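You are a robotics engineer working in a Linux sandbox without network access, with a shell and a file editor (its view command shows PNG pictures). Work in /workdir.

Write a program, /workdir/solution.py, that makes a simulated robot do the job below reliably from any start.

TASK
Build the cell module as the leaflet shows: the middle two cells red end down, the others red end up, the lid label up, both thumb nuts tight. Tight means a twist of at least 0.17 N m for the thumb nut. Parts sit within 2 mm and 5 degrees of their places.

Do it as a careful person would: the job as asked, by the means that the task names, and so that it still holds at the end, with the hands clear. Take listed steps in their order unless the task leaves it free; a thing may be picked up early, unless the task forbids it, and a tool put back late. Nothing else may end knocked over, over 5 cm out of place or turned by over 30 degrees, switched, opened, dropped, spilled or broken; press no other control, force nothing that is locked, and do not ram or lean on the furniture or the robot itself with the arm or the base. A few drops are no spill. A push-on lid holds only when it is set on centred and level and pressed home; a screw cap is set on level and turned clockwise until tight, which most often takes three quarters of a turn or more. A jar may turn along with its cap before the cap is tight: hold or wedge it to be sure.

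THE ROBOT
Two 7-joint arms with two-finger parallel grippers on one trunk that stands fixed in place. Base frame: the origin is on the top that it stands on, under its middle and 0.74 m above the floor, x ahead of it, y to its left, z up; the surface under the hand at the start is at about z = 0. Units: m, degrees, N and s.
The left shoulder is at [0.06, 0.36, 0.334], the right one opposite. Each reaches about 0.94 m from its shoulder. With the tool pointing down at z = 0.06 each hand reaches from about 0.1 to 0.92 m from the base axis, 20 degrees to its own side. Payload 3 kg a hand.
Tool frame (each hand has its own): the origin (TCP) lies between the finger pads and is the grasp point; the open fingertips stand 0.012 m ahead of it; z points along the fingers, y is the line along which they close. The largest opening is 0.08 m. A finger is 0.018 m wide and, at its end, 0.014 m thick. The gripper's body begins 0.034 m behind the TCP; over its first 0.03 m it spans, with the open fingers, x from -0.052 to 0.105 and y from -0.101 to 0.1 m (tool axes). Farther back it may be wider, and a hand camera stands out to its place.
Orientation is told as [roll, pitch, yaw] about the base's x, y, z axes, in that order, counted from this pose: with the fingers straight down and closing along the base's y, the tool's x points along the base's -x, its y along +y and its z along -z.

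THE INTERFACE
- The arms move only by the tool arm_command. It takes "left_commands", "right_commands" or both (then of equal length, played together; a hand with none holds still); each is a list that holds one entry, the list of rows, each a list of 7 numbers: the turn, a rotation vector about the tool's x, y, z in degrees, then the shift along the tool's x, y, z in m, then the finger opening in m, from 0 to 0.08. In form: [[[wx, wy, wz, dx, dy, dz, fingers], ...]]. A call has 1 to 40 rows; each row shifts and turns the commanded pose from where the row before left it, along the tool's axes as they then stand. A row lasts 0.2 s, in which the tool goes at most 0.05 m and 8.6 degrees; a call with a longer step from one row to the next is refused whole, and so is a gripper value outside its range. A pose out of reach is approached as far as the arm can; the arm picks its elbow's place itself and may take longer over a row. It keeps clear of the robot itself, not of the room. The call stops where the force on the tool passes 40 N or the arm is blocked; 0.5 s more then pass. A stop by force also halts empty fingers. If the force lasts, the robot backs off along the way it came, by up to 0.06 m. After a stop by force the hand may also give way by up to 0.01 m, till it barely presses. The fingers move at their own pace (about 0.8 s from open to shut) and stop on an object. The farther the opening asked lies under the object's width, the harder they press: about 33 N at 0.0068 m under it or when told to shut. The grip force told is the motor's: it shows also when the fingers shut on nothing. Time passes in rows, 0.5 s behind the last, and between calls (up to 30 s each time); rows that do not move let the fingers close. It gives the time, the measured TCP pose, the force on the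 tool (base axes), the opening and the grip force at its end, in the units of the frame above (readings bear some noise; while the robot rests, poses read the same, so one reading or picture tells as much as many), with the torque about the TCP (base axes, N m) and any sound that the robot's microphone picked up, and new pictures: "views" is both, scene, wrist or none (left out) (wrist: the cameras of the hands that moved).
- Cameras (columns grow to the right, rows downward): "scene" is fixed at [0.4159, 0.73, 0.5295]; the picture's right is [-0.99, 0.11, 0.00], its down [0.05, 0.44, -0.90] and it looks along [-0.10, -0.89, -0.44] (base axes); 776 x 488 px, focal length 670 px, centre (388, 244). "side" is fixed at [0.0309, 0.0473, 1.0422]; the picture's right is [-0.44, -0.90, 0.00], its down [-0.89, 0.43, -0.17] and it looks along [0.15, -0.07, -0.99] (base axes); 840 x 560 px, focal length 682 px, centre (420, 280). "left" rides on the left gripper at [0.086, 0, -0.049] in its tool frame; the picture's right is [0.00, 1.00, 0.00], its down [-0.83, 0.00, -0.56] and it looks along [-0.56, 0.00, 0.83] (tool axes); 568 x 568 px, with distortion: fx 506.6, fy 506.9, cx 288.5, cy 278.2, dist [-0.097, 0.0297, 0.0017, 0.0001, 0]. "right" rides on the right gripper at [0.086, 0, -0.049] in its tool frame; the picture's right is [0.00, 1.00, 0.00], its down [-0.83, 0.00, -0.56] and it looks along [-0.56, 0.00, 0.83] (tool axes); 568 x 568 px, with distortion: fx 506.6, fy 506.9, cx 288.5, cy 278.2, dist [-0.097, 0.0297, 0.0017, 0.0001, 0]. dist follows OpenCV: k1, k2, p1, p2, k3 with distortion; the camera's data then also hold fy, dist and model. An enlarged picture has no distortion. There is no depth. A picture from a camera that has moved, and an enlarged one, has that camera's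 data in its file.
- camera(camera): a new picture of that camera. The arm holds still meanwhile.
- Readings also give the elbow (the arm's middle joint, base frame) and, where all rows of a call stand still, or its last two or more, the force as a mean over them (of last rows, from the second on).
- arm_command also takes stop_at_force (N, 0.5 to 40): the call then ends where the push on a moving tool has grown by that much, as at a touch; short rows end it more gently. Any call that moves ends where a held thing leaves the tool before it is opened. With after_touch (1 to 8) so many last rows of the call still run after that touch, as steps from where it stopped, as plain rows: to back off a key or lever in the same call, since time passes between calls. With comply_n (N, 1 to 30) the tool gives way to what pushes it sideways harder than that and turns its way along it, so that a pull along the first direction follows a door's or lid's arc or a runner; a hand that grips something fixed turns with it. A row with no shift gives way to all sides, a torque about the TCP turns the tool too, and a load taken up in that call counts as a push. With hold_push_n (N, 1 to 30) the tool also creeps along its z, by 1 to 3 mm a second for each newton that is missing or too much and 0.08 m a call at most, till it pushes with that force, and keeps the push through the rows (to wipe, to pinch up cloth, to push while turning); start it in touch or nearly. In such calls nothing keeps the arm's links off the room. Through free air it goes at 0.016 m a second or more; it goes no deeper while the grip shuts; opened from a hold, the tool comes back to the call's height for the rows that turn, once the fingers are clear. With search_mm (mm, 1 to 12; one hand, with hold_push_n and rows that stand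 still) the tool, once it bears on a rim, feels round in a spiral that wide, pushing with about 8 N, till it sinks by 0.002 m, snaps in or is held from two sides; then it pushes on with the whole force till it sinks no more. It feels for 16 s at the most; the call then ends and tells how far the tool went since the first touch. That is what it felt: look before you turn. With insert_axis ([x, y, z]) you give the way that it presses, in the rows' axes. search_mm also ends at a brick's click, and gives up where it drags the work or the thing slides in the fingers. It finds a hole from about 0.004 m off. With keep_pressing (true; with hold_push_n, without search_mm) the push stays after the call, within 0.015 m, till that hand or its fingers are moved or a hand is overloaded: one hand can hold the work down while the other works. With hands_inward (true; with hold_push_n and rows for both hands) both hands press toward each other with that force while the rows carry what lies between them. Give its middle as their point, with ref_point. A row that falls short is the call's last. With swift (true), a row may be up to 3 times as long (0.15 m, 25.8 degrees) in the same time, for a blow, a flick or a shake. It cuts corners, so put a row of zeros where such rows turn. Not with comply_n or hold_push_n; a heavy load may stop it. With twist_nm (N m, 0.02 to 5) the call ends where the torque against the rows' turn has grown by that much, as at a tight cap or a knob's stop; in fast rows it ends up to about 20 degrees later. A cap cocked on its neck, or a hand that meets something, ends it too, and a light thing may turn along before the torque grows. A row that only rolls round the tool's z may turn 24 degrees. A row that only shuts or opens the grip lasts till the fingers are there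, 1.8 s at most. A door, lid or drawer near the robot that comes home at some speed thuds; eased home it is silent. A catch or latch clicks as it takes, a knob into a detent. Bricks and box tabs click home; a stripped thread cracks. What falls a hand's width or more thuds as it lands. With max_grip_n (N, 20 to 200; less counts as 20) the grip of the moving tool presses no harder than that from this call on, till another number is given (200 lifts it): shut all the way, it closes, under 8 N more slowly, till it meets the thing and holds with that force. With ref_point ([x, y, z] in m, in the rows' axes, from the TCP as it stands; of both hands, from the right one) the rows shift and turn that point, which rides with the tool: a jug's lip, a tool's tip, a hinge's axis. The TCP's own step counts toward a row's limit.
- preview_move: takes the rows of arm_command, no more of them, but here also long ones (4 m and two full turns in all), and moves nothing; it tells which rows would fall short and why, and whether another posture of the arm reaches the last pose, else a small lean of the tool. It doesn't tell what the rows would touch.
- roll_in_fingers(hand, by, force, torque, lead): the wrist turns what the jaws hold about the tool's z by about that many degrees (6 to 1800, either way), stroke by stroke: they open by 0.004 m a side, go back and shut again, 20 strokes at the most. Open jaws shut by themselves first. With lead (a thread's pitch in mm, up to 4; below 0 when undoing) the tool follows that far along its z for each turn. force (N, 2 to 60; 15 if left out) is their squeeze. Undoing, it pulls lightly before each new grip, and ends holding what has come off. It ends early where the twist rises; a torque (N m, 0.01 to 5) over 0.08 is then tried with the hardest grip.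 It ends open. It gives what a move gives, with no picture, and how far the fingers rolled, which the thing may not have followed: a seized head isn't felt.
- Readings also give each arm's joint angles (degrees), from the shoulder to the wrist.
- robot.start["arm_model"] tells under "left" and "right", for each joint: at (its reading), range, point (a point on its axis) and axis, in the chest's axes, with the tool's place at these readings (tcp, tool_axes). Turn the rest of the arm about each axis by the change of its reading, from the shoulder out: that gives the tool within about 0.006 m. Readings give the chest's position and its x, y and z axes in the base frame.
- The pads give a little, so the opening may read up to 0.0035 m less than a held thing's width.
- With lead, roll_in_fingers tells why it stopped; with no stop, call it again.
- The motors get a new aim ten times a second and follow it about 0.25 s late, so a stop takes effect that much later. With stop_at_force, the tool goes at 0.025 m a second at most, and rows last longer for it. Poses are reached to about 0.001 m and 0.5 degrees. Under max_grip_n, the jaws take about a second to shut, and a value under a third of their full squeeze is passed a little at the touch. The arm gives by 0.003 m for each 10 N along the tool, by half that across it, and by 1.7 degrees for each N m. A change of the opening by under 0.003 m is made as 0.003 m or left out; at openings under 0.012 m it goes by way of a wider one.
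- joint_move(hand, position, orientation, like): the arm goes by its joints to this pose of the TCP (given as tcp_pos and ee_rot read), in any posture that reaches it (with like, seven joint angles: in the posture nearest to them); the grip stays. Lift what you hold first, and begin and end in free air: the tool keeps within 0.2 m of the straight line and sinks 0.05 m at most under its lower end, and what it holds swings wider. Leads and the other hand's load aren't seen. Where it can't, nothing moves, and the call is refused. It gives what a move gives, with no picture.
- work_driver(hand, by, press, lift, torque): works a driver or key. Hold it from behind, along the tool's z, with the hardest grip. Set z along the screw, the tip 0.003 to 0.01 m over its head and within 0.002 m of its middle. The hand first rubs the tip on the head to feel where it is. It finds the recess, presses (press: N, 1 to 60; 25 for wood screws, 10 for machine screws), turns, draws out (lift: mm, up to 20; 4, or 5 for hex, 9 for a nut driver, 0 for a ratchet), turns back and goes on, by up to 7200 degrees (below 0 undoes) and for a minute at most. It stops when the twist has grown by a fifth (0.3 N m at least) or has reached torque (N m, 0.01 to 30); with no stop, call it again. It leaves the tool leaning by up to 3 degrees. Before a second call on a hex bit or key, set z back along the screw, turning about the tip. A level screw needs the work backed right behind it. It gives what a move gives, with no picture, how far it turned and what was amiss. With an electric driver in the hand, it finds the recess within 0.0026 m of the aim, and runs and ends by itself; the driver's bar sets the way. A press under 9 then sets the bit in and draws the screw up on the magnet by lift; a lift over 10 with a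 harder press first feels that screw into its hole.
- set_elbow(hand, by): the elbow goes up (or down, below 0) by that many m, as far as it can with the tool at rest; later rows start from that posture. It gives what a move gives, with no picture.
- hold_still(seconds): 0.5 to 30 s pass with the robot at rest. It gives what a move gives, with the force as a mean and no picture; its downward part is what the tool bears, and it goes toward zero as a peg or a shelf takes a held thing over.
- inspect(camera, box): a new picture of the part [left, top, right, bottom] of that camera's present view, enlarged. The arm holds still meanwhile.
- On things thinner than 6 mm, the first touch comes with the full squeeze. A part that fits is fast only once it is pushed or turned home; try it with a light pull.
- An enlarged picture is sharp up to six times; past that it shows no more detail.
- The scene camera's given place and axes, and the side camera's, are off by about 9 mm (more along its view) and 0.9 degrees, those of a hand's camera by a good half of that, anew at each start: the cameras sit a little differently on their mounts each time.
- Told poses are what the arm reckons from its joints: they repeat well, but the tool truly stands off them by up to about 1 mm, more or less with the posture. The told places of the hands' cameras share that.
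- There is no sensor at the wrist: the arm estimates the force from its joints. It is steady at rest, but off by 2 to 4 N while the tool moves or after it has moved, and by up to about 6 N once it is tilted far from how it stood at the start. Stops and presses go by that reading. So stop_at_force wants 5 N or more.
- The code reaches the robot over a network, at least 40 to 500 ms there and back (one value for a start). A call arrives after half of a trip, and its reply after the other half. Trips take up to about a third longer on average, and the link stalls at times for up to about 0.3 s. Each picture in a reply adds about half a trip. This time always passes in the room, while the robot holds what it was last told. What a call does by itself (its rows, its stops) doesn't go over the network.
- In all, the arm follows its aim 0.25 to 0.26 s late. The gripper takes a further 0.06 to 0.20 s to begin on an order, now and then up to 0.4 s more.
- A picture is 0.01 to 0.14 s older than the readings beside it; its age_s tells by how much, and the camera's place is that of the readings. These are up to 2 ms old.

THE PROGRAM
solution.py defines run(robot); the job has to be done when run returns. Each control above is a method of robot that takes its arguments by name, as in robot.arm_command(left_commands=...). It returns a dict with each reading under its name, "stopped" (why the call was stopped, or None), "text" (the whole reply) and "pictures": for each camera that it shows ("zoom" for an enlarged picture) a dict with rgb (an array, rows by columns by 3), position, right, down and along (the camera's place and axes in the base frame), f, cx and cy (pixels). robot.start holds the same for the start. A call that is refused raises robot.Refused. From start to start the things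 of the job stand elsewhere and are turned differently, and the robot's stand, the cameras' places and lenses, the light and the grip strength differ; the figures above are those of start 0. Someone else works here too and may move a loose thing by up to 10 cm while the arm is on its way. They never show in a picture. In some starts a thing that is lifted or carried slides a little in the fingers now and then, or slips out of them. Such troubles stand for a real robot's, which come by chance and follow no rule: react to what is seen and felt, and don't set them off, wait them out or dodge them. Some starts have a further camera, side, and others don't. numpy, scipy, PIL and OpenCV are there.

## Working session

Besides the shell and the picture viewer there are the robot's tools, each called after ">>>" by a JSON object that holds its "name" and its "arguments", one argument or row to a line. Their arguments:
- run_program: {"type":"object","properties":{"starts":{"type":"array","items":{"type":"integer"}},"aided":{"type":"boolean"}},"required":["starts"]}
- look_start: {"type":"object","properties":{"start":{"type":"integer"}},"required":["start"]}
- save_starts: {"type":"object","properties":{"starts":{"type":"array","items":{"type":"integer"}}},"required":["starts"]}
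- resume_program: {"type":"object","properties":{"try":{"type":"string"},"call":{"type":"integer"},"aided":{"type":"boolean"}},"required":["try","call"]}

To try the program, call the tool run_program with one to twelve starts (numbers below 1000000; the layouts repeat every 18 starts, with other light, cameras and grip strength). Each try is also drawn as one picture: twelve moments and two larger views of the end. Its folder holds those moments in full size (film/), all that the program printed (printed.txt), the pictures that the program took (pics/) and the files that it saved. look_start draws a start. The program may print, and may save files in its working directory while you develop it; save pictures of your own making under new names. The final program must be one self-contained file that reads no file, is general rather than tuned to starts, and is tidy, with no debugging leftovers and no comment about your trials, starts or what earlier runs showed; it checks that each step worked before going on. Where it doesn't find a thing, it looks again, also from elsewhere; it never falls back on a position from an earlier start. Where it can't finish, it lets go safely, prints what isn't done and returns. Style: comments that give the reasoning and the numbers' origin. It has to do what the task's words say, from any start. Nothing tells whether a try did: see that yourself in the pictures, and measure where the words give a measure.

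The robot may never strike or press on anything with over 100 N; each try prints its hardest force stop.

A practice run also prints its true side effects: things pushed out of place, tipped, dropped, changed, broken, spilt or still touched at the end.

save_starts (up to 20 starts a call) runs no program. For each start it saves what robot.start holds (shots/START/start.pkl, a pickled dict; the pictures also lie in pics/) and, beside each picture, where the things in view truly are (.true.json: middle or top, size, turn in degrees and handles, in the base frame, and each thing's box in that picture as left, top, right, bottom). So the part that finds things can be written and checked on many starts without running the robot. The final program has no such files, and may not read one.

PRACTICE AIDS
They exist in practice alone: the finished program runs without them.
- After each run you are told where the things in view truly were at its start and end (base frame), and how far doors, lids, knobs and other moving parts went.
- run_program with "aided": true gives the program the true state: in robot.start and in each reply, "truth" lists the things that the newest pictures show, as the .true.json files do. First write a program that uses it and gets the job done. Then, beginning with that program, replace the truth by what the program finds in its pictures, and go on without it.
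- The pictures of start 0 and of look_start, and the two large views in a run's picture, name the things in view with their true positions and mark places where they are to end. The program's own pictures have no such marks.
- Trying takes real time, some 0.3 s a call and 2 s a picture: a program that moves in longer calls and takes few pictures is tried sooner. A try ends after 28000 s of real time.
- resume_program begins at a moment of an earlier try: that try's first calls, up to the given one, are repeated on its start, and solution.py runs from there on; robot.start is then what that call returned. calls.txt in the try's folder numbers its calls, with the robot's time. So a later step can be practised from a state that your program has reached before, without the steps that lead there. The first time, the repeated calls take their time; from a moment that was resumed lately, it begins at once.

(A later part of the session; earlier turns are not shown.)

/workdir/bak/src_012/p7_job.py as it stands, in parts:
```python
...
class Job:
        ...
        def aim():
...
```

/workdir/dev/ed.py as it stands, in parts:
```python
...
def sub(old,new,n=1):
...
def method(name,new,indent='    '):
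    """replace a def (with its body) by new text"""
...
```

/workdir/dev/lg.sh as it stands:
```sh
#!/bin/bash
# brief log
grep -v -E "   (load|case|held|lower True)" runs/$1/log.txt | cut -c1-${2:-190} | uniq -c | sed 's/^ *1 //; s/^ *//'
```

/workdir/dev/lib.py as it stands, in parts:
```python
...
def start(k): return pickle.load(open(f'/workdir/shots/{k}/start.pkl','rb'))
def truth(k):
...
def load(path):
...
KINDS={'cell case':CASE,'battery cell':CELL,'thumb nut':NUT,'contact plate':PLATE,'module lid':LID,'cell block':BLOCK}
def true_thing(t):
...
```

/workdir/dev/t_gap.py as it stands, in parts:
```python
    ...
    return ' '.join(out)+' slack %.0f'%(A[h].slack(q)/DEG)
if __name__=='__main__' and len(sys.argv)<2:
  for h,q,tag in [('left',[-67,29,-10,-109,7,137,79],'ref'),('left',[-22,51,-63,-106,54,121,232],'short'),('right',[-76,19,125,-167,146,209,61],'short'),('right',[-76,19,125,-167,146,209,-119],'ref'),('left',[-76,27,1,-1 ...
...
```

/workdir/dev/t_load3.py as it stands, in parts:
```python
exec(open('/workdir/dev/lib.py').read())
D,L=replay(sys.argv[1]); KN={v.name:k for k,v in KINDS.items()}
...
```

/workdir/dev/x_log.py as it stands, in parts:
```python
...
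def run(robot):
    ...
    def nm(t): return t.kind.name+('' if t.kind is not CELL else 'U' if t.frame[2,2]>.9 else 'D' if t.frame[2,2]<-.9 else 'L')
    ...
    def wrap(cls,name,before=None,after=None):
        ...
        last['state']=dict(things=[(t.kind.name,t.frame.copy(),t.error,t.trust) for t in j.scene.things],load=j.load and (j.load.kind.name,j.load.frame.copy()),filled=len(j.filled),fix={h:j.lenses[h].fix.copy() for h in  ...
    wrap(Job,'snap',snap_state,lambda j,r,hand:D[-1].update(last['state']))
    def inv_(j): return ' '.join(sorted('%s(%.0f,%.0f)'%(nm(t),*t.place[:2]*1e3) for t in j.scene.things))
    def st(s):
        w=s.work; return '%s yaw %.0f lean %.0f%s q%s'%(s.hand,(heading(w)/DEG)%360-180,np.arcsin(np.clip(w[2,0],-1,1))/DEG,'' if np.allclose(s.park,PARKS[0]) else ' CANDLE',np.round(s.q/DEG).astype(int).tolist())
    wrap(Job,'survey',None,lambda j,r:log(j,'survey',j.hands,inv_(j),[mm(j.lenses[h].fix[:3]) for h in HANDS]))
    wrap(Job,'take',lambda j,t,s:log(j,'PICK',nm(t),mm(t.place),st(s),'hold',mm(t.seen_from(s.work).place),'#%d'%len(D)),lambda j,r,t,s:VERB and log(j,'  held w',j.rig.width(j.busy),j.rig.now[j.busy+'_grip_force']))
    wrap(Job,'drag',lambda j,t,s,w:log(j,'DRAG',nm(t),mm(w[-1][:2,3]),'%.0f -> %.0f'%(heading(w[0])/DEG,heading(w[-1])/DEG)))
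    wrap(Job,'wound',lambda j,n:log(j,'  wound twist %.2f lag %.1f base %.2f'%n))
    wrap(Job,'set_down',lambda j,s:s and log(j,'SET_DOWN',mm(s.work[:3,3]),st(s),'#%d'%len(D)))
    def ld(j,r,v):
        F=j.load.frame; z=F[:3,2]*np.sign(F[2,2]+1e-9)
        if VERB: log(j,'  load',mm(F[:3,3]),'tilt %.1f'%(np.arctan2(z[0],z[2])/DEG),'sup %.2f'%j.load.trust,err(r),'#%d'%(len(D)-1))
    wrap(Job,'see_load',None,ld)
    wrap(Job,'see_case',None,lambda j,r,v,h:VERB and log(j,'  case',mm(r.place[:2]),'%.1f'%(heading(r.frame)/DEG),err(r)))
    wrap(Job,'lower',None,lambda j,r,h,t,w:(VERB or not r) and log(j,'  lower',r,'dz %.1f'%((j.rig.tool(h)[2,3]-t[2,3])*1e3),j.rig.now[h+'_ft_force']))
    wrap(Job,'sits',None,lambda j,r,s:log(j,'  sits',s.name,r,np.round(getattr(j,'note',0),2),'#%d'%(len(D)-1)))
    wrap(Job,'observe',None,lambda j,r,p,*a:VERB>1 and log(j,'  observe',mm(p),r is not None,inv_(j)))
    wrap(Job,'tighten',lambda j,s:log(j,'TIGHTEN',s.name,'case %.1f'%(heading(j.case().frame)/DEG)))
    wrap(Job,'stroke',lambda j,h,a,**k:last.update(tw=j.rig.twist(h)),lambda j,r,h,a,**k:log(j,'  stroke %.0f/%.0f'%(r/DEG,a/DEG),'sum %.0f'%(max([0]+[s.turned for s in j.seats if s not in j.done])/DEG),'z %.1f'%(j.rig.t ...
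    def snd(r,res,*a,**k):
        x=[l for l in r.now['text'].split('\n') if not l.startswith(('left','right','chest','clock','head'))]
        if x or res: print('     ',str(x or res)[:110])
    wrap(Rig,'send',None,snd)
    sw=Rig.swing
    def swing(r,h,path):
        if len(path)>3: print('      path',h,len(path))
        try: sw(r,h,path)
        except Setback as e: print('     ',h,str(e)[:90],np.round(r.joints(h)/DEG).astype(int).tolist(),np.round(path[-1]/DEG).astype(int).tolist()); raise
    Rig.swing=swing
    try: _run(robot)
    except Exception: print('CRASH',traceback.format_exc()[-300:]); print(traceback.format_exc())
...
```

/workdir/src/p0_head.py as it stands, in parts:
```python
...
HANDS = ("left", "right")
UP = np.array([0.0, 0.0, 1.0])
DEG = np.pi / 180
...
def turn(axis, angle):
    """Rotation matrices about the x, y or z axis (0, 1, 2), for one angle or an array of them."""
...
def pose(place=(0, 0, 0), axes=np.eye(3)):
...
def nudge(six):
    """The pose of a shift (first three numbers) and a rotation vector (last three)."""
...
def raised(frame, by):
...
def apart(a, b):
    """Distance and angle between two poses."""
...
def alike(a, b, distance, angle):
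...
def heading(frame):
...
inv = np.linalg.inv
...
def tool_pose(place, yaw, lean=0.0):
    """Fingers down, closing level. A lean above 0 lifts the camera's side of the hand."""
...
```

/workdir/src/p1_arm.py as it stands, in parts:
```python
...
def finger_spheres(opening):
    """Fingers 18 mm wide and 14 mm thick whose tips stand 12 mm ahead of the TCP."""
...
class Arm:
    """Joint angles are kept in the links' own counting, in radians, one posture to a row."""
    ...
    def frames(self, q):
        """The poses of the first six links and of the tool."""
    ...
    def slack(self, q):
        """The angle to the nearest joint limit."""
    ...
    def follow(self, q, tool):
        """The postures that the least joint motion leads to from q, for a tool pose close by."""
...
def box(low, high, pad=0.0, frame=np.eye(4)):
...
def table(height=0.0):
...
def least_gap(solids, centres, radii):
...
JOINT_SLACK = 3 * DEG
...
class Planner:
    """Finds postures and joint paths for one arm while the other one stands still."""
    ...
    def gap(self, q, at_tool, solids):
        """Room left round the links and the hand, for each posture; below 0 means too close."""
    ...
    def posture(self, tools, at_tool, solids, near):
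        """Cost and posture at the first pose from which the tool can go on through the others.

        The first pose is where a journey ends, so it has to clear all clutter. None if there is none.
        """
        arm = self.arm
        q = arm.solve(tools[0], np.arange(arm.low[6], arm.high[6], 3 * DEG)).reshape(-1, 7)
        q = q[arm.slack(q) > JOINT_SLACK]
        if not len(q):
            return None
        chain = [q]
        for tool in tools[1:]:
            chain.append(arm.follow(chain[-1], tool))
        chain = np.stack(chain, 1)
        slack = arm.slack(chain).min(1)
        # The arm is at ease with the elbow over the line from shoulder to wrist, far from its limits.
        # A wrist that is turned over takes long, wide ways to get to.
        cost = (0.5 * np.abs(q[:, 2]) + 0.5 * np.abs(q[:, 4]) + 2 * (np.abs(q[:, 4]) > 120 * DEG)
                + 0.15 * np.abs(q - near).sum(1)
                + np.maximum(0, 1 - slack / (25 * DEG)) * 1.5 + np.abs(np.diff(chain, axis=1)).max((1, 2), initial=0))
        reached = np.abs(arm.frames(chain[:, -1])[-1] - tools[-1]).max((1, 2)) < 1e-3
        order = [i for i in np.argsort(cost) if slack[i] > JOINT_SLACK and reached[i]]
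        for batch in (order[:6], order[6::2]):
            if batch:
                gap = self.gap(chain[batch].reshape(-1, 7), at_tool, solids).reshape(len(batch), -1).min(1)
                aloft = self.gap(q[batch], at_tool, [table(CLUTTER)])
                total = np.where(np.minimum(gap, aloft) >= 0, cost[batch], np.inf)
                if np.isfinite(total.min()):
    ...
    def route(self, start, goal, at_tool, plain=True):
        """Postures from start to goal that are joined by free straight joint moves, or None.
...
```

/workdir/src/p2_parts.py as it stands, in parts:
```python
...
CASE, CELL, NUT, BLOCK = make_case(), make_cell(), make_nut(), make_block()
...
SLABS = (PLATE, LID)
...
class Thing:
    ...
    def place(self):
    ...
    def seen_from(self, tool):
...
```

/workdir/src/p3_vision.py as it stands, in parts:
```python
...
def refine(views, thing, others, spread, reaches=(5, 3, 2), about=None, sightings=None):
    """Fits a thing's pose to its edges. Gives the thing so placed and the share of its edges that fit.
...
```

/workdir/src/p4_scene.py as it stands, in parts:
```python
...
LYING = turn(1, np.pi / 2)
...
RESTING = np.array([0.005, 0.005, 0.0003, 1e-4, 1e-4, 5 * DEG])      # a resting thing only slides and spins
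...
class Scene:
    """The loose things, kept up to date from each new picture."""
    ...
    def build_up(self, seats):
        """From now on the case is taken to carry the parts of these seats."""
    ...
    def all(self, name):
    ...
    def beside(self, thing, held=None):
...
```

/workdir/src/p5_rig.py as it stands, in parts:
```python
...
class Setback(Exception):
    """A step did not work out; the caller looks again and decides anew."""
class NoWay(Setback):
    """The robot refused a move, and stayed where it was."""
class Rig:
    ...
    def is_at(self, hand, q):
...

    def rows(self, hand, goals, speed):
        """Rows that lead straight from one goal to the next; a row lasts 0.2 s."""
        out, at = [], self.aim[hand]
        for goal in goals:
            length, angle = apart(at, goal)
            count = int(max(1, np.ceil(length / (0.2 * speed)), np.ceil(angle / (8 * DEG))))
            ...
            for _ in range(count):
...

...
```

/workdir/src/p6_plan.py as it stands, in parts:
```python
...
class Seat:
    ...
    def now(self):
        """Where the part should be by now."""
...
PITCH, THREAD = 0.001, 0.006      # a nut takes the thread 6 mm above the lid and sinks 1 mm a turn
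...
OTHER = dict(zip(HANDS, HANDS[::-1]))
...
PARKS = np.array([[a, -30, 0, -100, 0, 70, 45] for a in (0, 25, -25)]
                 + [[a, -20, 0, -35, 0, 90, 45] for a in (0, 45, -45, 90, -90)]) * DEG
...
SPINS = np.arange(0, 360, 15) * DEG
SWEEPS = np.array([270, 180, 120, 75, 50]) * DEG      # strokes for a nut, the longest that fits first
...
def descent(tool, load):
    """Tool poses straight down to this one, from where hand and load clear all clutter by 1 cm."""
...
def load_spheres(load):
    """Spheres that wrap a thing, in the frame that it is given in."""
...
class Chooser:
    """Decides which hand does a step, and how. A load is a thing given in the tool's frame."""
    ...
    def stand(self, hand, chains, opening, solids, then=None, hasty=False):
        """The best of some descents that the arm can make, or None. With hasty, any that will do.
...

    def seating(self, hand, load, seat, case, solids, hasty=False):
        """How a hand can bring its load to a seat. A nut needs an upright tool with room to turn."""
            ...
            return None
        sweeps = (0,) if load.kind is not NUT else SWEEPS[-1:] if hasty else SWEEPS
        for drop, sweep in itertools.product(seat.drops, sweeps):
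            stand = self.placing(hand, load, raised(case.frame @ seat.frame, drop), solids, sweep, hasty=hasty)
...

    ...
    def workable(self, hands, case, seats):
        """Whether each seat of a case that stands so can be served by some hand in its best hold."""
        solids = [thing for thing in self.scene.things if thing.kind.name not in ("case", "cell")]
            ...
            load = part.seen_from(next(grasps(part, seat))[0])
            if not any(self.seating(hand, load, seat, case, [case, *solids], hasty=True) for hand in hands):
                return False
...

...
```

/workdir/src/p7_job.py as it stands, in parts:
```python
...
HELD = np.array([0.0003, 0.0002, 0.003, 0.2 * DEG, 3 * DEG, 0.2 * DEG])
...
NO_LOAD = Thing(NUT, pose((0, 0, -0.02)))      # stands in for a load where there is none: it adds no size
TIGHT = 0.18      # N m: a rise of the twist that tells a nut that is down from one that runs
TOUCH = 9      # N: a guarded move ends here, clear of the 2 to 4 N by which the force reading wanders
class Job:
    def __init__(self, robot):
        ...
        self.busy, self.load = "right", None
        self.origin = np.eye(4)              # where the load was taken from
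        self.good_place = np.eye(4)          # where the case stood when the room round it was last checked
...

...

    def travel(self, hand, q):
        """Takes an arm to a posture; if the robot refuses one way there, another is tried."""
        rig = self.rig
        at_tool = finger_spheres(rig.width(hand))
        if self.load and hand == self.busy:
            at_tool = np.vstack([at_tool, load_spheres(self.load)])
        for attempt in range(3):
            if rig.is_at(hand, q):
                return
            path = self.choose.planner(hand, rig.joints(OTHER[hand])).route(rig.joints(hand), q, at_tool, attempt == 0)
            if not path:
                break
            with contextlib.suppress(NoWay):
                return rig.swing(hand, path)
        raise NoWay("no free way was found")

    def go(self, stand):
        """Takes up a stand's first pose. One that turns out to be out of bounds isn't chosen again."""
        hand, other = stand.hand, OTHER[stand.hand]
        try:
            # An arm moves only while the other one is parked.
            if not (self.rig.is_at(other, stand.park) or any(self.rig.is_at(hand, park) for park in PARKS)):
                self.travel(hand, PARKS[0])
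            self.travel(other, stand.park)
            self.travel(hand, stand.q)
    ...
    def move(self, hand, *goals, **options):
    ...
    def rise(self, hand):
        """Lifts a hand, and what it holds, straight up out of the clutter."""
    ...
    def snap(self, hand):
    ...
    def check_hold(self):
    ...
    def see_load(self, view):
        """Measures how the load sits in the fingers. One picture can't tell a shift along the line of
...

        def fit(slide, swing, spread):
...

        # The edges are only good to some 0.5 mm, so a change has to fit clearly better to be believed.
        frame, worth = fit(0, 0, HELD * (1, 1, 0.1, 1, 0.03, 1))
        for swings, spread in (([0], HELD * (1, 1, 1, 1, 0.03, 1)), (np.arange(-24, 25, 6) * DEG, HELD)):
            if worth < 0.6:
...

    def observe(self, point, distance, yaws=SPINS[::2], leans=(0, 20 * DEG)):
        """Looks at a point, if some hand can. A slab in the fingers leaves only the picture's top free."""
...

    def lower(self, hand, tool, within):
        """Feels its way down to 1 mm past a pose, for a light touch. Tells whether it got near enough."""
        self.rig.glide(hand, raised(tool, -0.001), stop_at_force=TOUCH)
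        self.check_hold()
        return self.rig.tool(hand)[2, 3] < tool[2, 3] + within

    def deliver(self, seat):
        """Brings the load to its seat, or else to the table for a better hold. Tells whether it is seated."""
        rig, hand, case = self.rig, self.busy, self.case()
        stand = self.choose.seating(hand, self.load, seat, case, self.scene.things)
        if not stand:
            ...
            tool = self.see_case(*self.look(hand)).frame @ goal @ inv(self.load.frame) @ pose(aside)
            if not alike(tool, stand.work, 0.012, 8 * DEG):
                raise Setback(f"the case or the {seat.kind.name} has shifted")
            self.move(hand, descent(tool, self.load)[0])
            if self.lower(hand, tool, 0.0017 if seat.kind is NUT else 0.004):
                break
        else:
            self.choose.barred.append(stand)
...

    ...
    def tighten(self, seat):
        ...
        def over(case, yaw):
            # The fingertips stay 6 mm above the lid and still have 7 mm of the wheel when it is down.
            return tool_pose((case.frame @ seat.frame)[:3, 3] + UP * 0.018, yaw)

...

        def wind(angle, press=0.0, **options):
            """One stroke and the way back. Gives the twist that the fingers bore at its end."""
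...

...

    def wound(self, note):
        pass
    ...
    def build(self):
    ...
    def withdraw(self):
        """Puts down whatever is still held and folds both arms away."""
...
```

View /workdir/v/m.png

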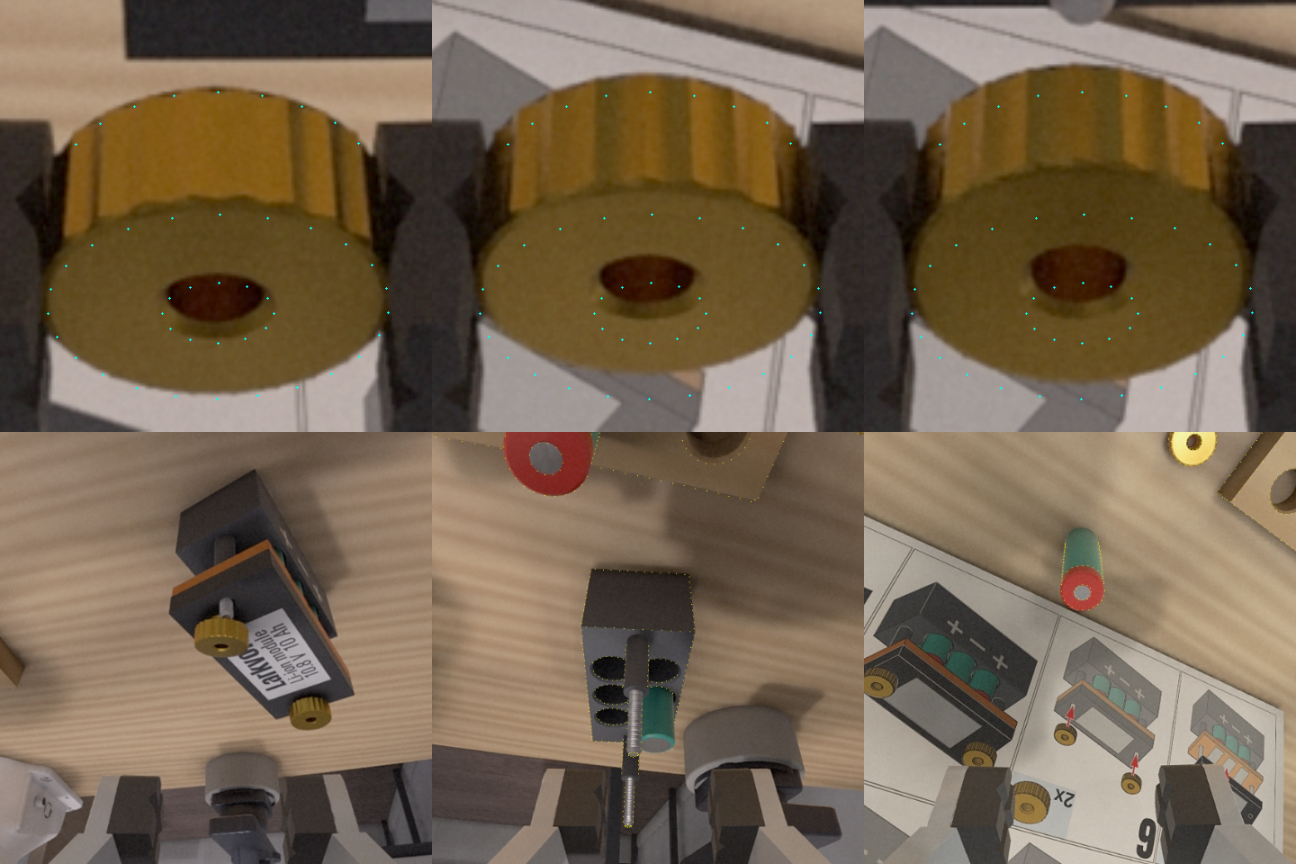

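```bash
cd /workdir && for s in 1 0 7 9; do echo == $s; dev/lg.sh 013_start$s 150 | grep -v -E "stroke|wound|sits .* True|PICK cell|survey" | head -14; done; grep -h "load (" runs/013_*/log.txt | awk '{print $3,$5}' | sort | uniq -c | sort -rn | awk '{printf "%s:%s/%s  ",$1,$2,$3}' | cut -c1-900
```

```text
== 1
path left 4
3       left a move was refused: it found no way there; nothing moved [21, -55, -50, -159, 49, 136, 77] [7, -60, -78, -156, 120, 197, 37]
cell 6: no free way was found; trying again
3       left a move was refused: it found no way there; nothing moved [21, -55, -50, -159, 49, 136, 77] [14, -1, -56, -146, -43, 107, 16]
cell 6: no free way was found; trying again
[379|68] PICK plate (124.0,-188.1,-0.7) left yaw -89 lean 0 CANDLE q[-80, 18, -3, -127, 2, 145, 49] hold (0.0,-0.0,13.5) #36
["stopped in row 3 (left hand): the force on the tool changed by as much as was asked; the commanded pose now 
[424|70] PICK lid (266.7,-124.0,-0.6) left yaw 108 lean 0 q[-64, 14, -3, -132, 1, 146, 229] hold (0.0,-0.0,13.5) #39
[465|74] PICK nut (356.9,101.7,-0.0) left yaw 165 lean 0 q[-41, -3, 0, -157, 0, 154, 199] hold (0.0,0.0,13.5) #42
["stopped in row 2 (left hand): the force on the tool changed by as much as was asked; the commanded pose now 
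[502|78] TIGHTEN nut 1 case 59.7
['stops so far: 1, the hardest at 40 N', 'stopped in row 3 (left hand): the force on the tool passed its limit
3       ['stops so far: 1, the hardest at 40 N']
3       ['stops so far: 1, the hardest at 40 N']
== 0
path left 4
[485|89] PICK plate (135.7,-181.1,-0.1) left yaw 172 lean 0 q[-78, 18, -1, -126, 0, 144, 154] hold (-30.0,0.0,13.5) #36
["stopped in row 3 (left hand): the force on the tool changed by as much as was asked; the commanded pose now 
[534|98] PICK lid (259.2,-280.0,0.0) left yaw -173 lean 0 q[-56, 36, -19, -99, 15, 132, 136] hold (0.0,0.0,13.5) #39
path left 4
["stopped in row 2 (left hand): the force on the tool changed by as much as was asked; the commanded pose now 
[572|102] PICK nut (300.9,-192.0,-0.0) left yaw 150 lean 0 q[-63, 24, -4, -116, 2, 140, 187] hold (0.0,0.0,13.5) #42
["stopped in row 2 (left hand): the force on the tool changed by as much as was asked; the commanded pose now 
path left 4
[618|107] TIGHTEN nut 1 case 7.9
path left 4
it fell short
nut 1: a move was stopped: it fell short; trying again
[886|109] TIGHTEN nut 1 case 8.2
== 7
[370|88] DRAG plate (280.0,-220.0) 157 -> 157
[370|88] PICK plate (163.5,-219.7,0.1) left yaw 157 lean -10 q[-56, 30, -20, -107, 2, 130, 172] hold (-44.7,0.0,23.0) #36
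[396|91] PICK plate (280.2,-219.6,-0.1) left yaw 157 lean 0 q[-68, 27, -1, -112, 1, 139, 178] hold (0.0,0.0,13.5) #38
["stopped in row 3 (left hand): the force on the tool changed by as much as was asked; the commanded pose now 
[428|95] DRAG lid (320.0,-390.0) 105 -> 105
[428|95] PICK lid (227.6,-379.0,-0.1) right yaw -75 lean 40 q[-98, -68, 79, -171, 66, 71, 31] hold (0.9,-0.0,22.3) #41
[462|96] PICK lid (319.9,-389.8,-0.0) left yaw -75 lean 0 q[-71, 62, 1, -49, -1, 111, 49] hold (0.0,0.0,13.5) #43
the lid: the lid is not in the fingers; trying again
[490|97] PICK lid (372.7,-462.7,-0.0) right yaw -73 lean 0 q[-18, -13, -1, -169, 0, 155, 100] hold (0.0,0.0,13.5) #45
["stopped in row 2 (right hand): the force on the tool changed by as much as was asked; the commanded pose now
[535|104] PICK nut (343.2,-152.4,-0.0) left yaw 135 lean 0 q[-59, 22, -2, -120, 1, 142, 208] hold (0.0,0.0,13.5) #48
[578|111] TIGHTEN nut 1 case 141.1
['stopped in row 3 (left hand): the held thing left the tool; the commanded pose is now the measured one']
nut 1: nut 1 is not between the fingers; trying again
== 9
2       path left 4
['stopped in row 4 (right hand): the held thing left the tool; the commanded pose is now the measured one']
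cell 6: a move was stopped: stopped in row 4 (right hand): the held thing left the tool; the commanded pose is now the measured one; trying again
[426|83] PICK plate (266.3,-187.1,-0.1) right yaw -79 lean 0 q[109, 11, -75, -149, -159, 210, -41] hold (0.0,-0.0,13.5) #38
3       right a move was refused: it found no way there; nothing moved [82, 9, -44, -141, -144, 206, -32] [50, 5, 30, -147, -5, 151, 22]
the plate: no free way was found; trying again
3       right a move was refused: it found no way there; nothing moved [83, 9, -44, -141, -144, 206, -32] [3, 19, 74, -145, -35, 146, -137]
the plate: no free way was found; trying again
[455|85] SET_DOWN (230.0,-170.0,13.5) right yaw 180 lean -0 q[127, 10, -86, -152, -158, 209, 67] #39
right a move was stopped: stopped (right hand): the held thing left the tool; the commanded pose [126, 13, -84, -151, -155, 208, 54] [127, 10, -
the plate: a move was stopped: stopped (right hand): the held thing left the tool; the commanded pose is now the measured one; trying again
[473|87] PICK plate (238.1,-158.2,-0.0) left yaw 15 lean 0 q[-76, 17, 4, -128, -2, 145, -41] hold (-15.0,0.0,13.5) #40
left a move was stopped: stopped (left hand): the held thing left the tool; the commanded pose  [-73, 10, 1, -132, 8, 160, -25] [-7, 11, -75, -1
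the plate: a move was stopped: stopped (left hand): the held thing left the tool; the commanded pose is now the measured one; trying again
13:(0.0,0.0,28.0)/0.0  12:(0.0,0.0,28.0)/-0.0  10:(-0.9,0.2,26.8)/-0.9  5:(0.0,0.0,13.5)/0.0  4:(-1.9,0.2,27.6)/-3.0  4:(-1.2,0.2,27.4)/-1.6  4:(-0.9,0.1,24.9)/-0.8  4:(-0.8,0.1,26.2)/-0.6  4:(-0.3,-0.3,27.7)/0.3  4:(-0.0,0.0,28.0)/0.0  3:(0.1,0.1,23.9)/-0.1  3:(-1.2,0.1,27.2)/-1.4  3:(-0.9,-0.0,28.0)/-0.6  3:(-0.2,0.2,25.3)/0.6  2:(0.6,0.0,23.6)/0.1  2:(0.5,0.0,23.7)/-0.2  2:(0.0,0.0,13.5)/-0.0  2:(0.0,-0.0,13.5)/0.0  2:(-1.4,0.2,28.0)/-2.0  2:(-1.2,0.0,24.7)/-1.6  2:(-0.7,0.0,24.5)/-0.3  1:(4.9,0.0,27.6)/10.0  1:(0.5,0.1,27.1)/0.2  1:(0.3,0.1,29.5)/0.2  1:(0.2,-0.0,28.0)/0.5  1:(0.0,-0.1,28.6)/-0.1  1:(0.0,-0.1,27.9)/-0.1  1:(0.0,-0.0,13.5)/-0.0  1:(-9.6,0.0,26.3)/-20.0  1:(-5.0,0.4,27.3)/-10.0  1:(-30.1,0.0,13.4)/-0.1  1:(-20.1,0.2,16.1)/-50.0  1:(-15.6,-0.1,12.0)/-1.1  1:(-15.3,-0.1,12.7)/-0.5  1:(-1.5,0.2,27.5)/-2.1  1:(-1.5,-0.1,15.9)/-5.9  1:(-1.1,0.2,28.2)/-1.3  1:(-1.0,-0.2,13.4
```

```bash
cd /workdir && grep -A7 "462|96" runs/013_start7/log.txt | cut -c1-150; grep -B2 -A5 "row 4 (right hand): the held" runs/013_start9/log.txt | cut -c1-130 | head -8; grep -A14 "473|87" runs/013_start9/log.txt | cut -c1-150; awk '$2>470 && $2<492' runs/013_start7/calls.txt | tr '\n' ' '; echo; grep -B3 -A3 "passed its limit" runs/013_start1/log.txt | cut -c1-200;  grep -B3 "^nut 1: a move was stopped: it fell" runs/013_start0/log.txt | cut -c1-200
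```

```text
[462|96] PICK lid (319.9,-389.8,-0.0) left yaw -75 lean 0 q[-71, 62, 1, -49, -1, 111, 49] hold (0.0,0.0,13.5) #43
the lid: the lid is not in the fingers; trying again
[490|97] PICK lid (372.7,-462.7,-0.0) right yaw -73 lean 0 q[-18, -13, -1, -169, 0, 155, 100] hold (0.0,0.0,13.5) #45
[510|98]   held w 0.0533 29.6
[516|99]   load (0.0,0.0,13.5) tilt 0.0 sup 0.41  err(-0.2,-0.1,-0.1) tilt 0 dyaw -0.4 #46
[516|100]   case (184.5,-81.4) 141.7  err(-0.5,-0.4,0.2) tilt 0 dyaw -0.3
      ["stopped in row 2 (right hand): the force on the tool changed by as much as was asked; the commanded pose now
[522|100]   lower True dz 0.1 [0.0, 1.8, -0.2]
[365|76] PICK cellU (280.5,-33.1,35.0) right yaw -165 lean 0 q[52, -12, 4, -156, 1, 145, -95] hold (0.0,0.0,28.0) #33
[382|77]   held w 0.0204 39.7
      ['stopped in row 4 (right hand): the held thing left the tool; the commanded pose is now the measured one']
cell 6: a move was stopped: stopped in row 4 (right hand): the held thing left the tool; the commanded pose is now the measured on
[389|79] PICK cellU (279.8,-33.6,35.0) right yaw -165 lean 0 q[52, -12, 4, -156, 1, 145, -95] hold (0.0,0.0,28.0) #35
[405|80]   held w 0.0204 39.4
[412|81]   load (0.5,0.1,27.1) tilt 0.2 sup 0.69  err(0.9,0.3,0.5) tilt 0 #36
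[412|82]   case (128.4,84.8) 107.9  err(0.4,-0.2,0.6) tilt 0 dyaw -0.1
[473|87] PICK plate (238.1,-158.2,-0.0) left yaw 15 lean 0 q[-76, 17, 4, -128, -2, 145, -41] hold (-15.0,0.0,13.5) #40
[492|89]   held w 0.0532 40.0
      left a move was stopped: stopped (left hand): the held thing left the tool; the commanded pose  [-73, 10, 1, -132, 8, 160, -25] [-7, 11, -75, -1
the plate: a move was stopped: stopped (left hand): the held thing left the tool; the commanded pose is now the measured one; trying again
[508|92] PICK plate (259.2,-219.0,-0.0) left yaw 178 lean 0 q[-70, 26, 0, -112, 0, 139, 157] hold (-15.0,0.0,13.5) #42
[525|92]   held w 0.0532 39.8
[532|93]   load (-15.3,-0.1,12.7) tilt -0.5 sup 0.53  err(0.3,-0.2,0.7) tilt 0 dyaw 0.1 #43
[532|93]   case (128.8,83.9) 108.3  err(0.8,-1.1,0.7) tilt 0 dyaw 0.3
      ["stopped in row 3 (left hand): the force on the tool changed by as much as was asked; the commanded pose now 
[538|93]   lower True dz 0.2 [-1.8, 0.1, 2.6]
[554|94]   case (128.4,84.5) 108.0  err(0.4,-0.5,0.7) tilt 0 dyaw 0.0
[554|94]   sits the plate True [0.59 0.95 0.41] #44
[554|94] PICK lid (383.9,-200.6,-0.7) right yaw -140 lean 0 q[25, -6, 2, -161, 0, 155, -149] hold (-15.0,0.0,13.5) #45
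[570|95]   held w 0.0532 40.0
[579|96]   load (-15.6,-0.1,12.0) tilt -1.1 sup 0.54  err(0.7,1.2,0.7) tilt 0 dyaw -0.0 #46
222 471.6 s joint_move 223 472.9 s hold_still 224 473.2 s camera 225 474.4 s arm_command 226 480.2 s arm_command 227 481.7 s arm_command 228 482.9 s hold_still 229 484.2 s arm_command 230 486.3 s arm_command 231 488.5 s joint_move 232 489.7 s hold_still 233 490.1 s camera 
[688|83]   wound twist 0.25 lag -0.1 base -0.13
[692|83]   stroke 60/60 sum 2820 z 106.0 Fz 10.9 Tz -0.13 +0.30
[695|83]   wound twist 0.17 lag -0.1 base 0.00
      ['stops so far: 1, the hardest at 40 N', 'stopped in row 3 (left hand): the force on the tool passed its limit
[698|83]   stroke 44/60 sum 2880 z 106.1 Fz 2.1 Tz -0.11 +0.09
      ['stops so far: 1, the hardest at 40 N']
      ['stops so far: 1, the hardest at 40 N']
[875|109]   stroke 50/50 sum 1800 z 115.0 Fz 12.2 Tz -0.03 -0.14
[880|109]   wound twist -0.10 lag -0.1 base -0.07
      it fell short
nut 1: a move was stopped: it fell short; trying again
```

```bash
cd /workdir && cat > /tmp/e5.py <<'EOF'
exec(open('/workdir/dev/ed.py').read())
method('between','''
def between(a, b, stride=0.02, swing=10 * DEG):
    """Evenly spaced poses from a to b."""
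    distance, angle = apart(a, b)
    shares = np.linspace(0, 1, int(max(distance / stride, angle / swing)) + 2)[:, None]
    twist = Rotation.from_matrix(b[:3, :3] @ a[:3, :3].T).as_rotvec()
    return pose(a[:3, 3] + shares * (b - a)[:3, 3], Rotation.from_rotvec(shares * twist).as_matrix() @ a[:3, :3])
''',indent='')
s=open('/workdir/src/p5_rig.py').read()
a=s.index('    def rows('); b=s.index('    def swing(')
s=s[:a]+'''    def play(self, hand, poses, **options):
        """Plays one row, of 0.2 s, for each pose. Returns why the tool didn't get there, if it didn't."""
        at, rows = self.aim[hand], []
        for goal in poses:
            # Rows are taken to 0.1 mm, so each one also makes up for the rounding of the one before.
            step = inv(at) @ goal
            twist, shift = Rotation.from_matrix(step[:3, :3]).as_rotvec(degrees=True).round(1), step[:3, 3].round(4)
            at = at @ nudge(np.r_[shift, twist * DEG])
            rows.append(np.r_[twist, shift, self.opening[hand]].tolist())
        for first in range(0, len(rows), 40):
            try:
                self.now = self.robot.arm_command(**{hand + "_commands": [rows[first:first + 40]]}, **options)
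            except self.robot.Refused as refusal:
                self.aim[hand] = self.tool(hand)
                raise NoWay(f"a move was refused: {refusal}") from None
            if self.now["stopped"]:
                break
        fault = self.now["stopped"] or (None if alike(self.tool(hand), at, 0.012, 4 * DEG) else "it fell short")
        self.aim[hand] = self.tool(hand) if fault or "commanded pose is now" in self.now["text"] else at
        return fault

    def glide(self, hand, *goals, speed=0.12, **options):
        legs = [between(a, b, 0.2 * speed, 8 * DEG)[1:] for a, b in zip([self.aim[hand], *goals], goals)]
        return self.play(hand, np.concatenate(legs), **options)

    def roll(self, hand, angle, feed=0.0):
        """Turns the tool about its z and feeds it along that; such rows may turn by 24 degrees."""
        shares = np.linspace(0, 1, int(abs(angle) / (23 * DEG)) + 2)[1:]
        return self.play(hand, self.aim[hand] @ pose(np.outer(shares, UP * feed), turn(2, shares * angle)))

    def grip(self, hand, opening):
        self.opening[hand] = opening
        self.play(hand, [self.aim[hand]])

'''+s[b:]
open('/workdir/src/p5_rig.py','w').write(s)
sub('''        # A wrist that is turned over takes long, wide ways to get to.
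        cost = (0.5 * np.abs(q[:, 2]) + 0.5 * np.abs(q[:, 4]) + 2 * (np.abs(q[:, 4]) > 120 * DEG)
                + 0.15 * np.abs(q - near).sum(1)
''','''        cost = (0.5 * np.abs(q[:, 2]) + 0.5 * np.abs(q[:, 4]) + 0.15 * np.abs(q - near).sum(1)
''')
sub('''        q = q[arm.slack(q) > JOINT_SLACK]
''','''        # From a wrist that is turned right over, the arm's own control may find no way back.
        q = q[(arm.slack(q) > JOINT_SLACK) & (np.abs(q[:, 4]) < 110 * DEG)]
''')
method('travel','''
    def travel(self, hand, q):
        """Takes an arm to a posture. If the robot refuses, it tries other ways, then backs out first."""
        rig = self.rig
        at_tool = finger_spheres(rig.width(hand))
        if self.load and hand == self.busy:
            at_tool = np.vstack([at_tool, load_spheres(self.load)])
        for attempt in range(5):
            if rig.is_at(hand, q):
                return
            planner = self.choose.planner(hand, rig.joints(OTHER[hand]))
            if attempt == 2:
                back = [rig.joints(hand), *self.way_in[hand][-2::-1]]
                if all(planner.gap(np.linspace(a, b, 20), at_tool, [table(0.1)]).min() > -0.01
                       for a, b in zip(back, back[1:])):
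                    with contextlib.suppress(NoWay):
                        rig.swing(hand, back)
            if path := planner.route(rig.joints(hand), q, at_tool, attempt in (0, 2)):
                with contextlib.suppress(NoWay):
                    rig.swing(hand, path)
                    self.way_in[hand] = path
                    return
        raise NoWay("no free way was found")
''')
sub('''        self.origin = np.eye(4) ''','''        self.way_in = dict.fromkeys(HANDS, [])      # each arm's last path
        self.origin = np.eye(4) ''')
sub("HELD * (1, 1, 0.1, 1, 0.03, 1))\n","HELD * (0.1, 1, 0.01, 1, 0.003, 1))\n")
sub("(([0], HELD * (1, 1, 1, 1, 0.03, 1)),","(([0], HELD * (0.3, 1, 1, 1, 0.003, 1)),")
# ---- the case's room
sub('''    def seating(self, hand, load, seat, case, solids, hasty=False):''','''    def seating(self, hand, load, seat, case, solids, sweeps=SWEEPS, hasty=False):''')
sub('''        sweeps = (0,) if load.kind is not NUT else SWEEPS[-1:] if hasty else SWEEPS
''','''        sweeps = (0,) if load.kind is not NUT else sweeps[-1:] if hasty else sweeps
''')
sub('''        """Whether each seat of a case that stands so can be served by some hand in its best hold."""''',
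'''        """Whether some hand can serve each seat in its best hold, and turn a nut by half a turn at a time."""''')
sub("self.seating(hand, load, seat, case, [case, *solids], hasty=True) for hand in hands)","self.seating(hand, load, seat, case, [case, *solids], [np.pi], True) for hand in hands)")
# ---- nuts
sub('''            if not alike(tool, stand.work, 0.012, 8 * DEG):
                raise Setback(f"the case or the {seat.kind.name} has shifted")
            self.move(hand, descent(tool, self.load)[0])
            if self.lower(hand, tool, 0.0017 if seat.kind is NUT else 0.004):
                break
''','''            if not alike(tool, stand.work, 0.012, (4 if seat.kind is NUT else 8) * DEG):
                raise Setback(f"the case or the {seat.kind.name} has shifted")
            self.move(hand, descent(tool, self.load)[0])
            if self.lower(hand, tool, 0.0017 if seat.kind is NUT else 0.003):
                break
''')
method('lower','''
    def lower(self, hand, tool, within):
        """Feels its way down to 1 mm past a pose, for a light touch. Tells whether the load got near enough."""
        height = (tool @ self.load.frame)[2, 3] + within
        self.rig.glide(hand, raised(tool, -0.001), stop_at_force=TOUCH)
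        self.check_hold()
        if 0 < (self.rig.tool(hand) @ self.load.frame)[2, 3] - height < 0.006:
            self.see_load(self.snap(hand))      # a load that has slid in the fingers touches early
        return (self.rig.tool(hand) @ self.load.frame)[2, 3] < height
''')
method('stroke','''
    def stroke(self, hand, angle):
        """Turns the held nut clockwise, following its thread. Gives how far the tool turned."""
        rig, before = self.rig, self.rig.aim[hand]
        if rig.roll(hand, angle, PITCH * angle / (2 * np.pi)):
            return (heading(before) - heading(rig.tool(hand)) + 10 * DEG) % (2 * np.pi) - 10 * DEG
        return angle
''')
s=open('/workdir/src/p7_job.py').read()
a=s.index('        def wind('); b=s.index('    def wound(')
s=s[:a]+'''        def wind(angle, press=0.0):
            """One stroke and the way back. Gives how far the pads slid down, and the twist that they bore."""
            rig.grip(hand, 0)
            if abs(rig.width(hand) - NUT.width) > 0.002:
                raise Setback(f"{seat.name} is not between the fingers")
            if press:
                self.move(hand, raised(start, -press))
            height, turned = rig.tool(hand)[2, 3], self.stroke(hand, angle)
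            seat.turned += turned
            slide, twist = height - rig.tool(hand)[2, 3] - PITCH * turned / (2 * np.pi), rig.twist(hand)
            rig.grip(hand, opening)
            twist -= rig.twist(hand)      # the reading wanders, but not between these two
            self.move(hand, raised(rig.aim[hand], start[2, 3] - rig.aim[hand][2, 3]))
            if rig.roll(hand, -turned):
                raise Setback("the hand could not turn back")
            self.wound((slide * 1e3, twist))
            return slide, twist

        down = 2 * np.pi * THREAD / PITCH
        while (angle := min(sweep, down - 80 * DEG - seat.turned)) > 20 * DEG:
            wind(angle)
        # Unpressed, the case would spin along at about 0.16 N m. 5 mm against the arm's give make 13 N,
        # and with that it holds nearly twice as much. Pads that slip round also slide down under this push.
        # A stroke of 40 degrees takes them over a ridge of the knurl, where they grip best.
        firm = 0
        while seat.turned < down + 6 * np.pi:
            slide, twist = wind(40 * DEG, 0.005)
            firm = firm + 1 if slide > 0.0008 or twist > TIGHT else 0
            if firm == 2:
                self.rise(hand)
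                return self.follow_spin(hand, seat)
        raise Setback(f"{seat.name} does not come tight")

    def follow_spin(self, hand, seat):
        """Finds the case again after it may have turned clockwise about the post that was held."""
        view, case = self.snap(hand), self.case()
        post, others = pose((case.frame @ seat.frame)[:3, 3]), self.scene.beside(case)
        self.scene.build_up(self.filled)
        guesses = [case.at(post @ pose(axes=turn(2, -a)) @ inv(post) @ case.frame) for a in np.arange(0, 121, 4) * DEG]
        case.frame = max((refine([view], guess, others, RESTING, (10, 6, 3, 2)) for guess in guesses),
                         key=lambda fit: fit[1])[0].frame

'''+s[b:]
open('/workdir/src/p7_job.py','w').write(s)
sub('''            # The fingertips stay 6 mm above the lid and still have 7 mm of the wheel when it is down.
            return tool_pose((case.frame @ seat.frame)[:3, 3] + UP * 0.018, yaw)''','''            # The fingertips stay 6.5 mm above the lid and still have as much of the wheel when it is down.
            return tool_pose((case.frame @ seat.frame)[:3, 3] + UP * 0.0185, yaw)''')
sub("TIGHT = 0.18      # N m: a rise of the twist that tells a nut that is down from one that runs","TIGHT = 0.17      # N m, from the task")
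s=open('/workdir/dev/x_log.py').read()
s=s.replace("'  wound twist %.2f lag %.1f base %.2f'%n","'  wound slide %.1f twist %.2f'%n").replace("wrap(Rig,'send'","wrap(Rig,'play'").replace("'chest','clock','head'))","'chest','clock','head','stops so far'))")
open('/workdir/dev/x_log.py','w').write(s)
EOF
python3 /tmp/e5.py
cat > dev/mock.py <<'EOF'
# dry run of the planning on the true layouts: no pictures, the arms teleport
exec(open('/workdir/dev/lib.py').read())
WALL={0:-.62,1:-.62,2:-.62,3:-.62,4:-.67,5:-.62,6:-.58,7:-.75,8:-.62,9:-.66,10:-.53,11:-.62,12:-.68,13:-.65,14:-.62,15:-.62,16:-.63,17:-1.05}
class MRoom:
    def __init__(s,k):
        t=[t for t in truth(k) if t['name']=='leaflet'][0]
        F=pose(t['centre'][:2]+[0],turn(2,(t['yaw']+90)*DEG))@pose((-.0965,0,0),turn(1,30*DEG))
        s.solids=[box((0,-.22,0),(.14,.22,.32),.008,F),box((.68,-3,-1),(3,3,3),.015),box((-3,-3,-1),(3,WALL[k],3),.015),box((-3,.62,-1),(3,3,3),.015)]
        P=np.stack(np.meshgrid(np.arange(0,.68,.01),np.arange(-1.1,.7,.01),[0],indexing='ij'),-1).reshape(-1,3)
        s.points=P[least_gap(s.solids,P[:,None],np.zeros(1))>.05]
class MRig(Rig):
    def __init__(s,st):
        s.arms={h:Arm(h,st) for h in HANDS}; s.q={h:PARKS[0].copy() for h in HANDS}; s.aim={h:s.tool(h) for h in HANDS}; s.opening=dict.fromkeys(HANDS,.08); s.n=0
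    def tool(s,h): return s.arms[h].frames(s.q[h])[-1]
    def joints(s,h): return s.q[h]
    def width(s,h): return s.opening[h] or (s.job.load.kind.width if s.job.load else NUT.width)
    def rest(s): pass
    def twist(s,h): return .3*(s.opening[h]==0)
    def play(s,h,poses,**k):
        for p in poses: s.q[h]=s.arms[h].follow(s.q[h][None],p)[0]
        s.aim[h]=p
        if s.arms[h].slack(s.q[h])<0: say('LIMIT')
    def swing(s,h,path):
        s.q[h]=path[-1]; s.aim[h]=s.tool(h); s.n+=len(path)-1
OUT=[]
def say(x): OUT.append(x)
_p=print
def print(x): say('<'+x[:60]+'>')
class MJob(Job):
    def __init__(s,k,edit=None):
        class R: start=start(k)
        Job.__init__(s,R); s.rig=MRig(R.start); s.rig.job=s; s.scene=Scene(s.rig.arms,MRoom(k)); s.choose=Chooser(s.rig,s.scene); s.hands=list(HANDS)
        T=[]
        for t in truth(k):
            if t['name'] in KINDS:
                x=true_thing(t); x.error=.003
                if x.kind is CELL and 60<t['tilt']<120: x.frame=pose(x.place,turn(2,t['yaw']*DEG)@LYING)
                if not any(o.kind is x.kind and np.linalg.norm(o.place-x.place)<.005 for o in T): T.append(x)
        if not any(x.kind is BLOCK for x in T): say('(noblock)')
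        s.scene.things=T; s.last_seen['case']=np.array([.25,0,0])
        if edit: edit(s)
    def survey(s): return True
    def look(s,h): return None,None
    def see_case(s,v,h): return s.case()
    def follow_spin(s,*a): pass
    def sits(s,seat):
        if not s.observe(s.case().place+UP*.07,.2,SPINS[::2],np.array([-15,0,20])*DEG) and 0: say('noview')
        return True
    def take(s,t,st):
        w=st.work; lean=round(np.arcsin(np.clip(w[2,0],-1,1))/DEG); off=t.seen_from(w).place[0]*1e3
        say(st.hand[0]+':'+nm(t).replace('cell','')+('/%d'%lean if lean else '')+('@%.0f'%off if t.kind in SLABS and abs(off)>5 else '')); Job.take(s,t,st)
    def drag(s,t,st,w): say('DRAG(%.0f,%.0f,%.0f)'%(*(w[-1]-w[0])[:2,3]*100,(heading(w[-1])-heading(w[0]))/DEG)); Job.drag(s,t,st,w)
    def set_down(s,st): say('SET'); Job.set_down(s,st)
    def stroke(s,h,a):
        if s.load and a<4: say('sw%.0f'%(a/DEG))
        return Job.stroke(s,h,a)
_ex=Planner.explore
def ex(s,*a):
    t=time.time(); r=_ex(s,*a); say('x' if r else 'X'); return r
Planner.explore=ex
def go(k,edit=None):
    OUT.clear(); t0=time.time(); j=MJob(k,edit)
    try: j.build(); j.withdraw(); r='OK'
    except GiveUp as e: r='GIVEUP '+str(e)
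    _p(k,r,'%.0fs'%(time.time()-t0),'jm',j.rig.n,' '.join(OUT)[:420],flush=True); return j
if __name__=='__main__':
    for k in eval(sys.argv[1]): go(k)
EOF
export OMP_NUM_THREADS=1 OPENBLAS_NUM_THREADS=1; (timeout 560 python3 dev/mock.py "range(0,18,2)" > /tmp/a.txt 2>&1 & timeout 560 python3 dev/mock.py "range(1,18,2)" > /tmp/b.txt 2>&1; wait); cat /tmp/a.txt /tmp/b.txt
```

```text
0 GIVEUP no hand can take a part for the plate 9s jm 28 DRAG(10,-6,-30) l:case r:D l:D r:U x r:U r:U l:U
2 OK 14s jm 39 DRAG(2,-3,30) r:case r:D r:D r:U r:U r:U r:U r:plate r:lid r:nut r:nut
4 OK 9s jm 42 r:D l:D r:U r:U r:U l:U l:plate l:lid l:nut l:nut
6 GIVEUP no hand can take a part for the plate 8s jm 21 r:D r:D r:U x r:U r:U r:U
8 GIVEUP no hand can take a part for the plate 8s jm 18 r:D r:D r:U/-20 r:U r:U r:U
10 OK 11s jm 45 (noblock) r:D r:D l:U/50 r:U/-10 r:U r:U l:plate l:lid r:nut l:nut
12 GIVEUP no hand can take a part for cell 6 10s jm 17 DRAG(16,-16,0) r:case r:D r:D r:U r:U r:U
14 OK 10s jm 39 r:D l:D r:U/-20 r:U r:U r:U l:plate l:lid l:nut l:nut
16 OK 11s jm 49 r:D r:D r:U r:U r:U r:U l:plate r:lid r:nut r:nut
1 OK 9s jm 47 (noblock) r:D r:D l:U/50 r:U r:U r:U l:plate l:lid r:nut l:nut
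3 OK 10s jm 37 r:D r:D r:U r:U r:U r:U l:plate l:lid l:nut l:nut
5 OK 10s jm 39 r:D r:D r:U r:U r:U r:U l:plate l:lid l:nut r:nut
7 OK 17s jm 47 l:D l:D l:U/-10 x l:U l:U l:U DRAG(11,-1,0) l:plate/-10@-45 l:plate DRAG(9,1,0) r:lid/40 l:lid l:nut DRAG(2,-2,0) l:nut/20 l:nut
9 OK 12s jm 39 r:D r:D r:U r:U r:U r:U l:plate@-15 r:lid r:nut r:nut
11 GIVEUP no hand can take a part for the plate 9s jm 21 l:D l:D r:U l:U l:U r:U
13 OK 9s jm 39 l:D l:D r:U r:U l:U l:U l:plate l:lid@-15 l:nut l:nut
15 GIVEUP no hand can take a part for cell 6 6s jm 18 r:D r:D r:U r:U r:U
17 OK 17s jm 40 r:D r:D/20 r:U/30 r:U/10 r:U r:U/20 DRAG(4,-8,0) r:plate/30@18 r:plate/20@-5 r:lid/10 r:nut DRAG(2,-4,0) r:nut/10 r:nut
```

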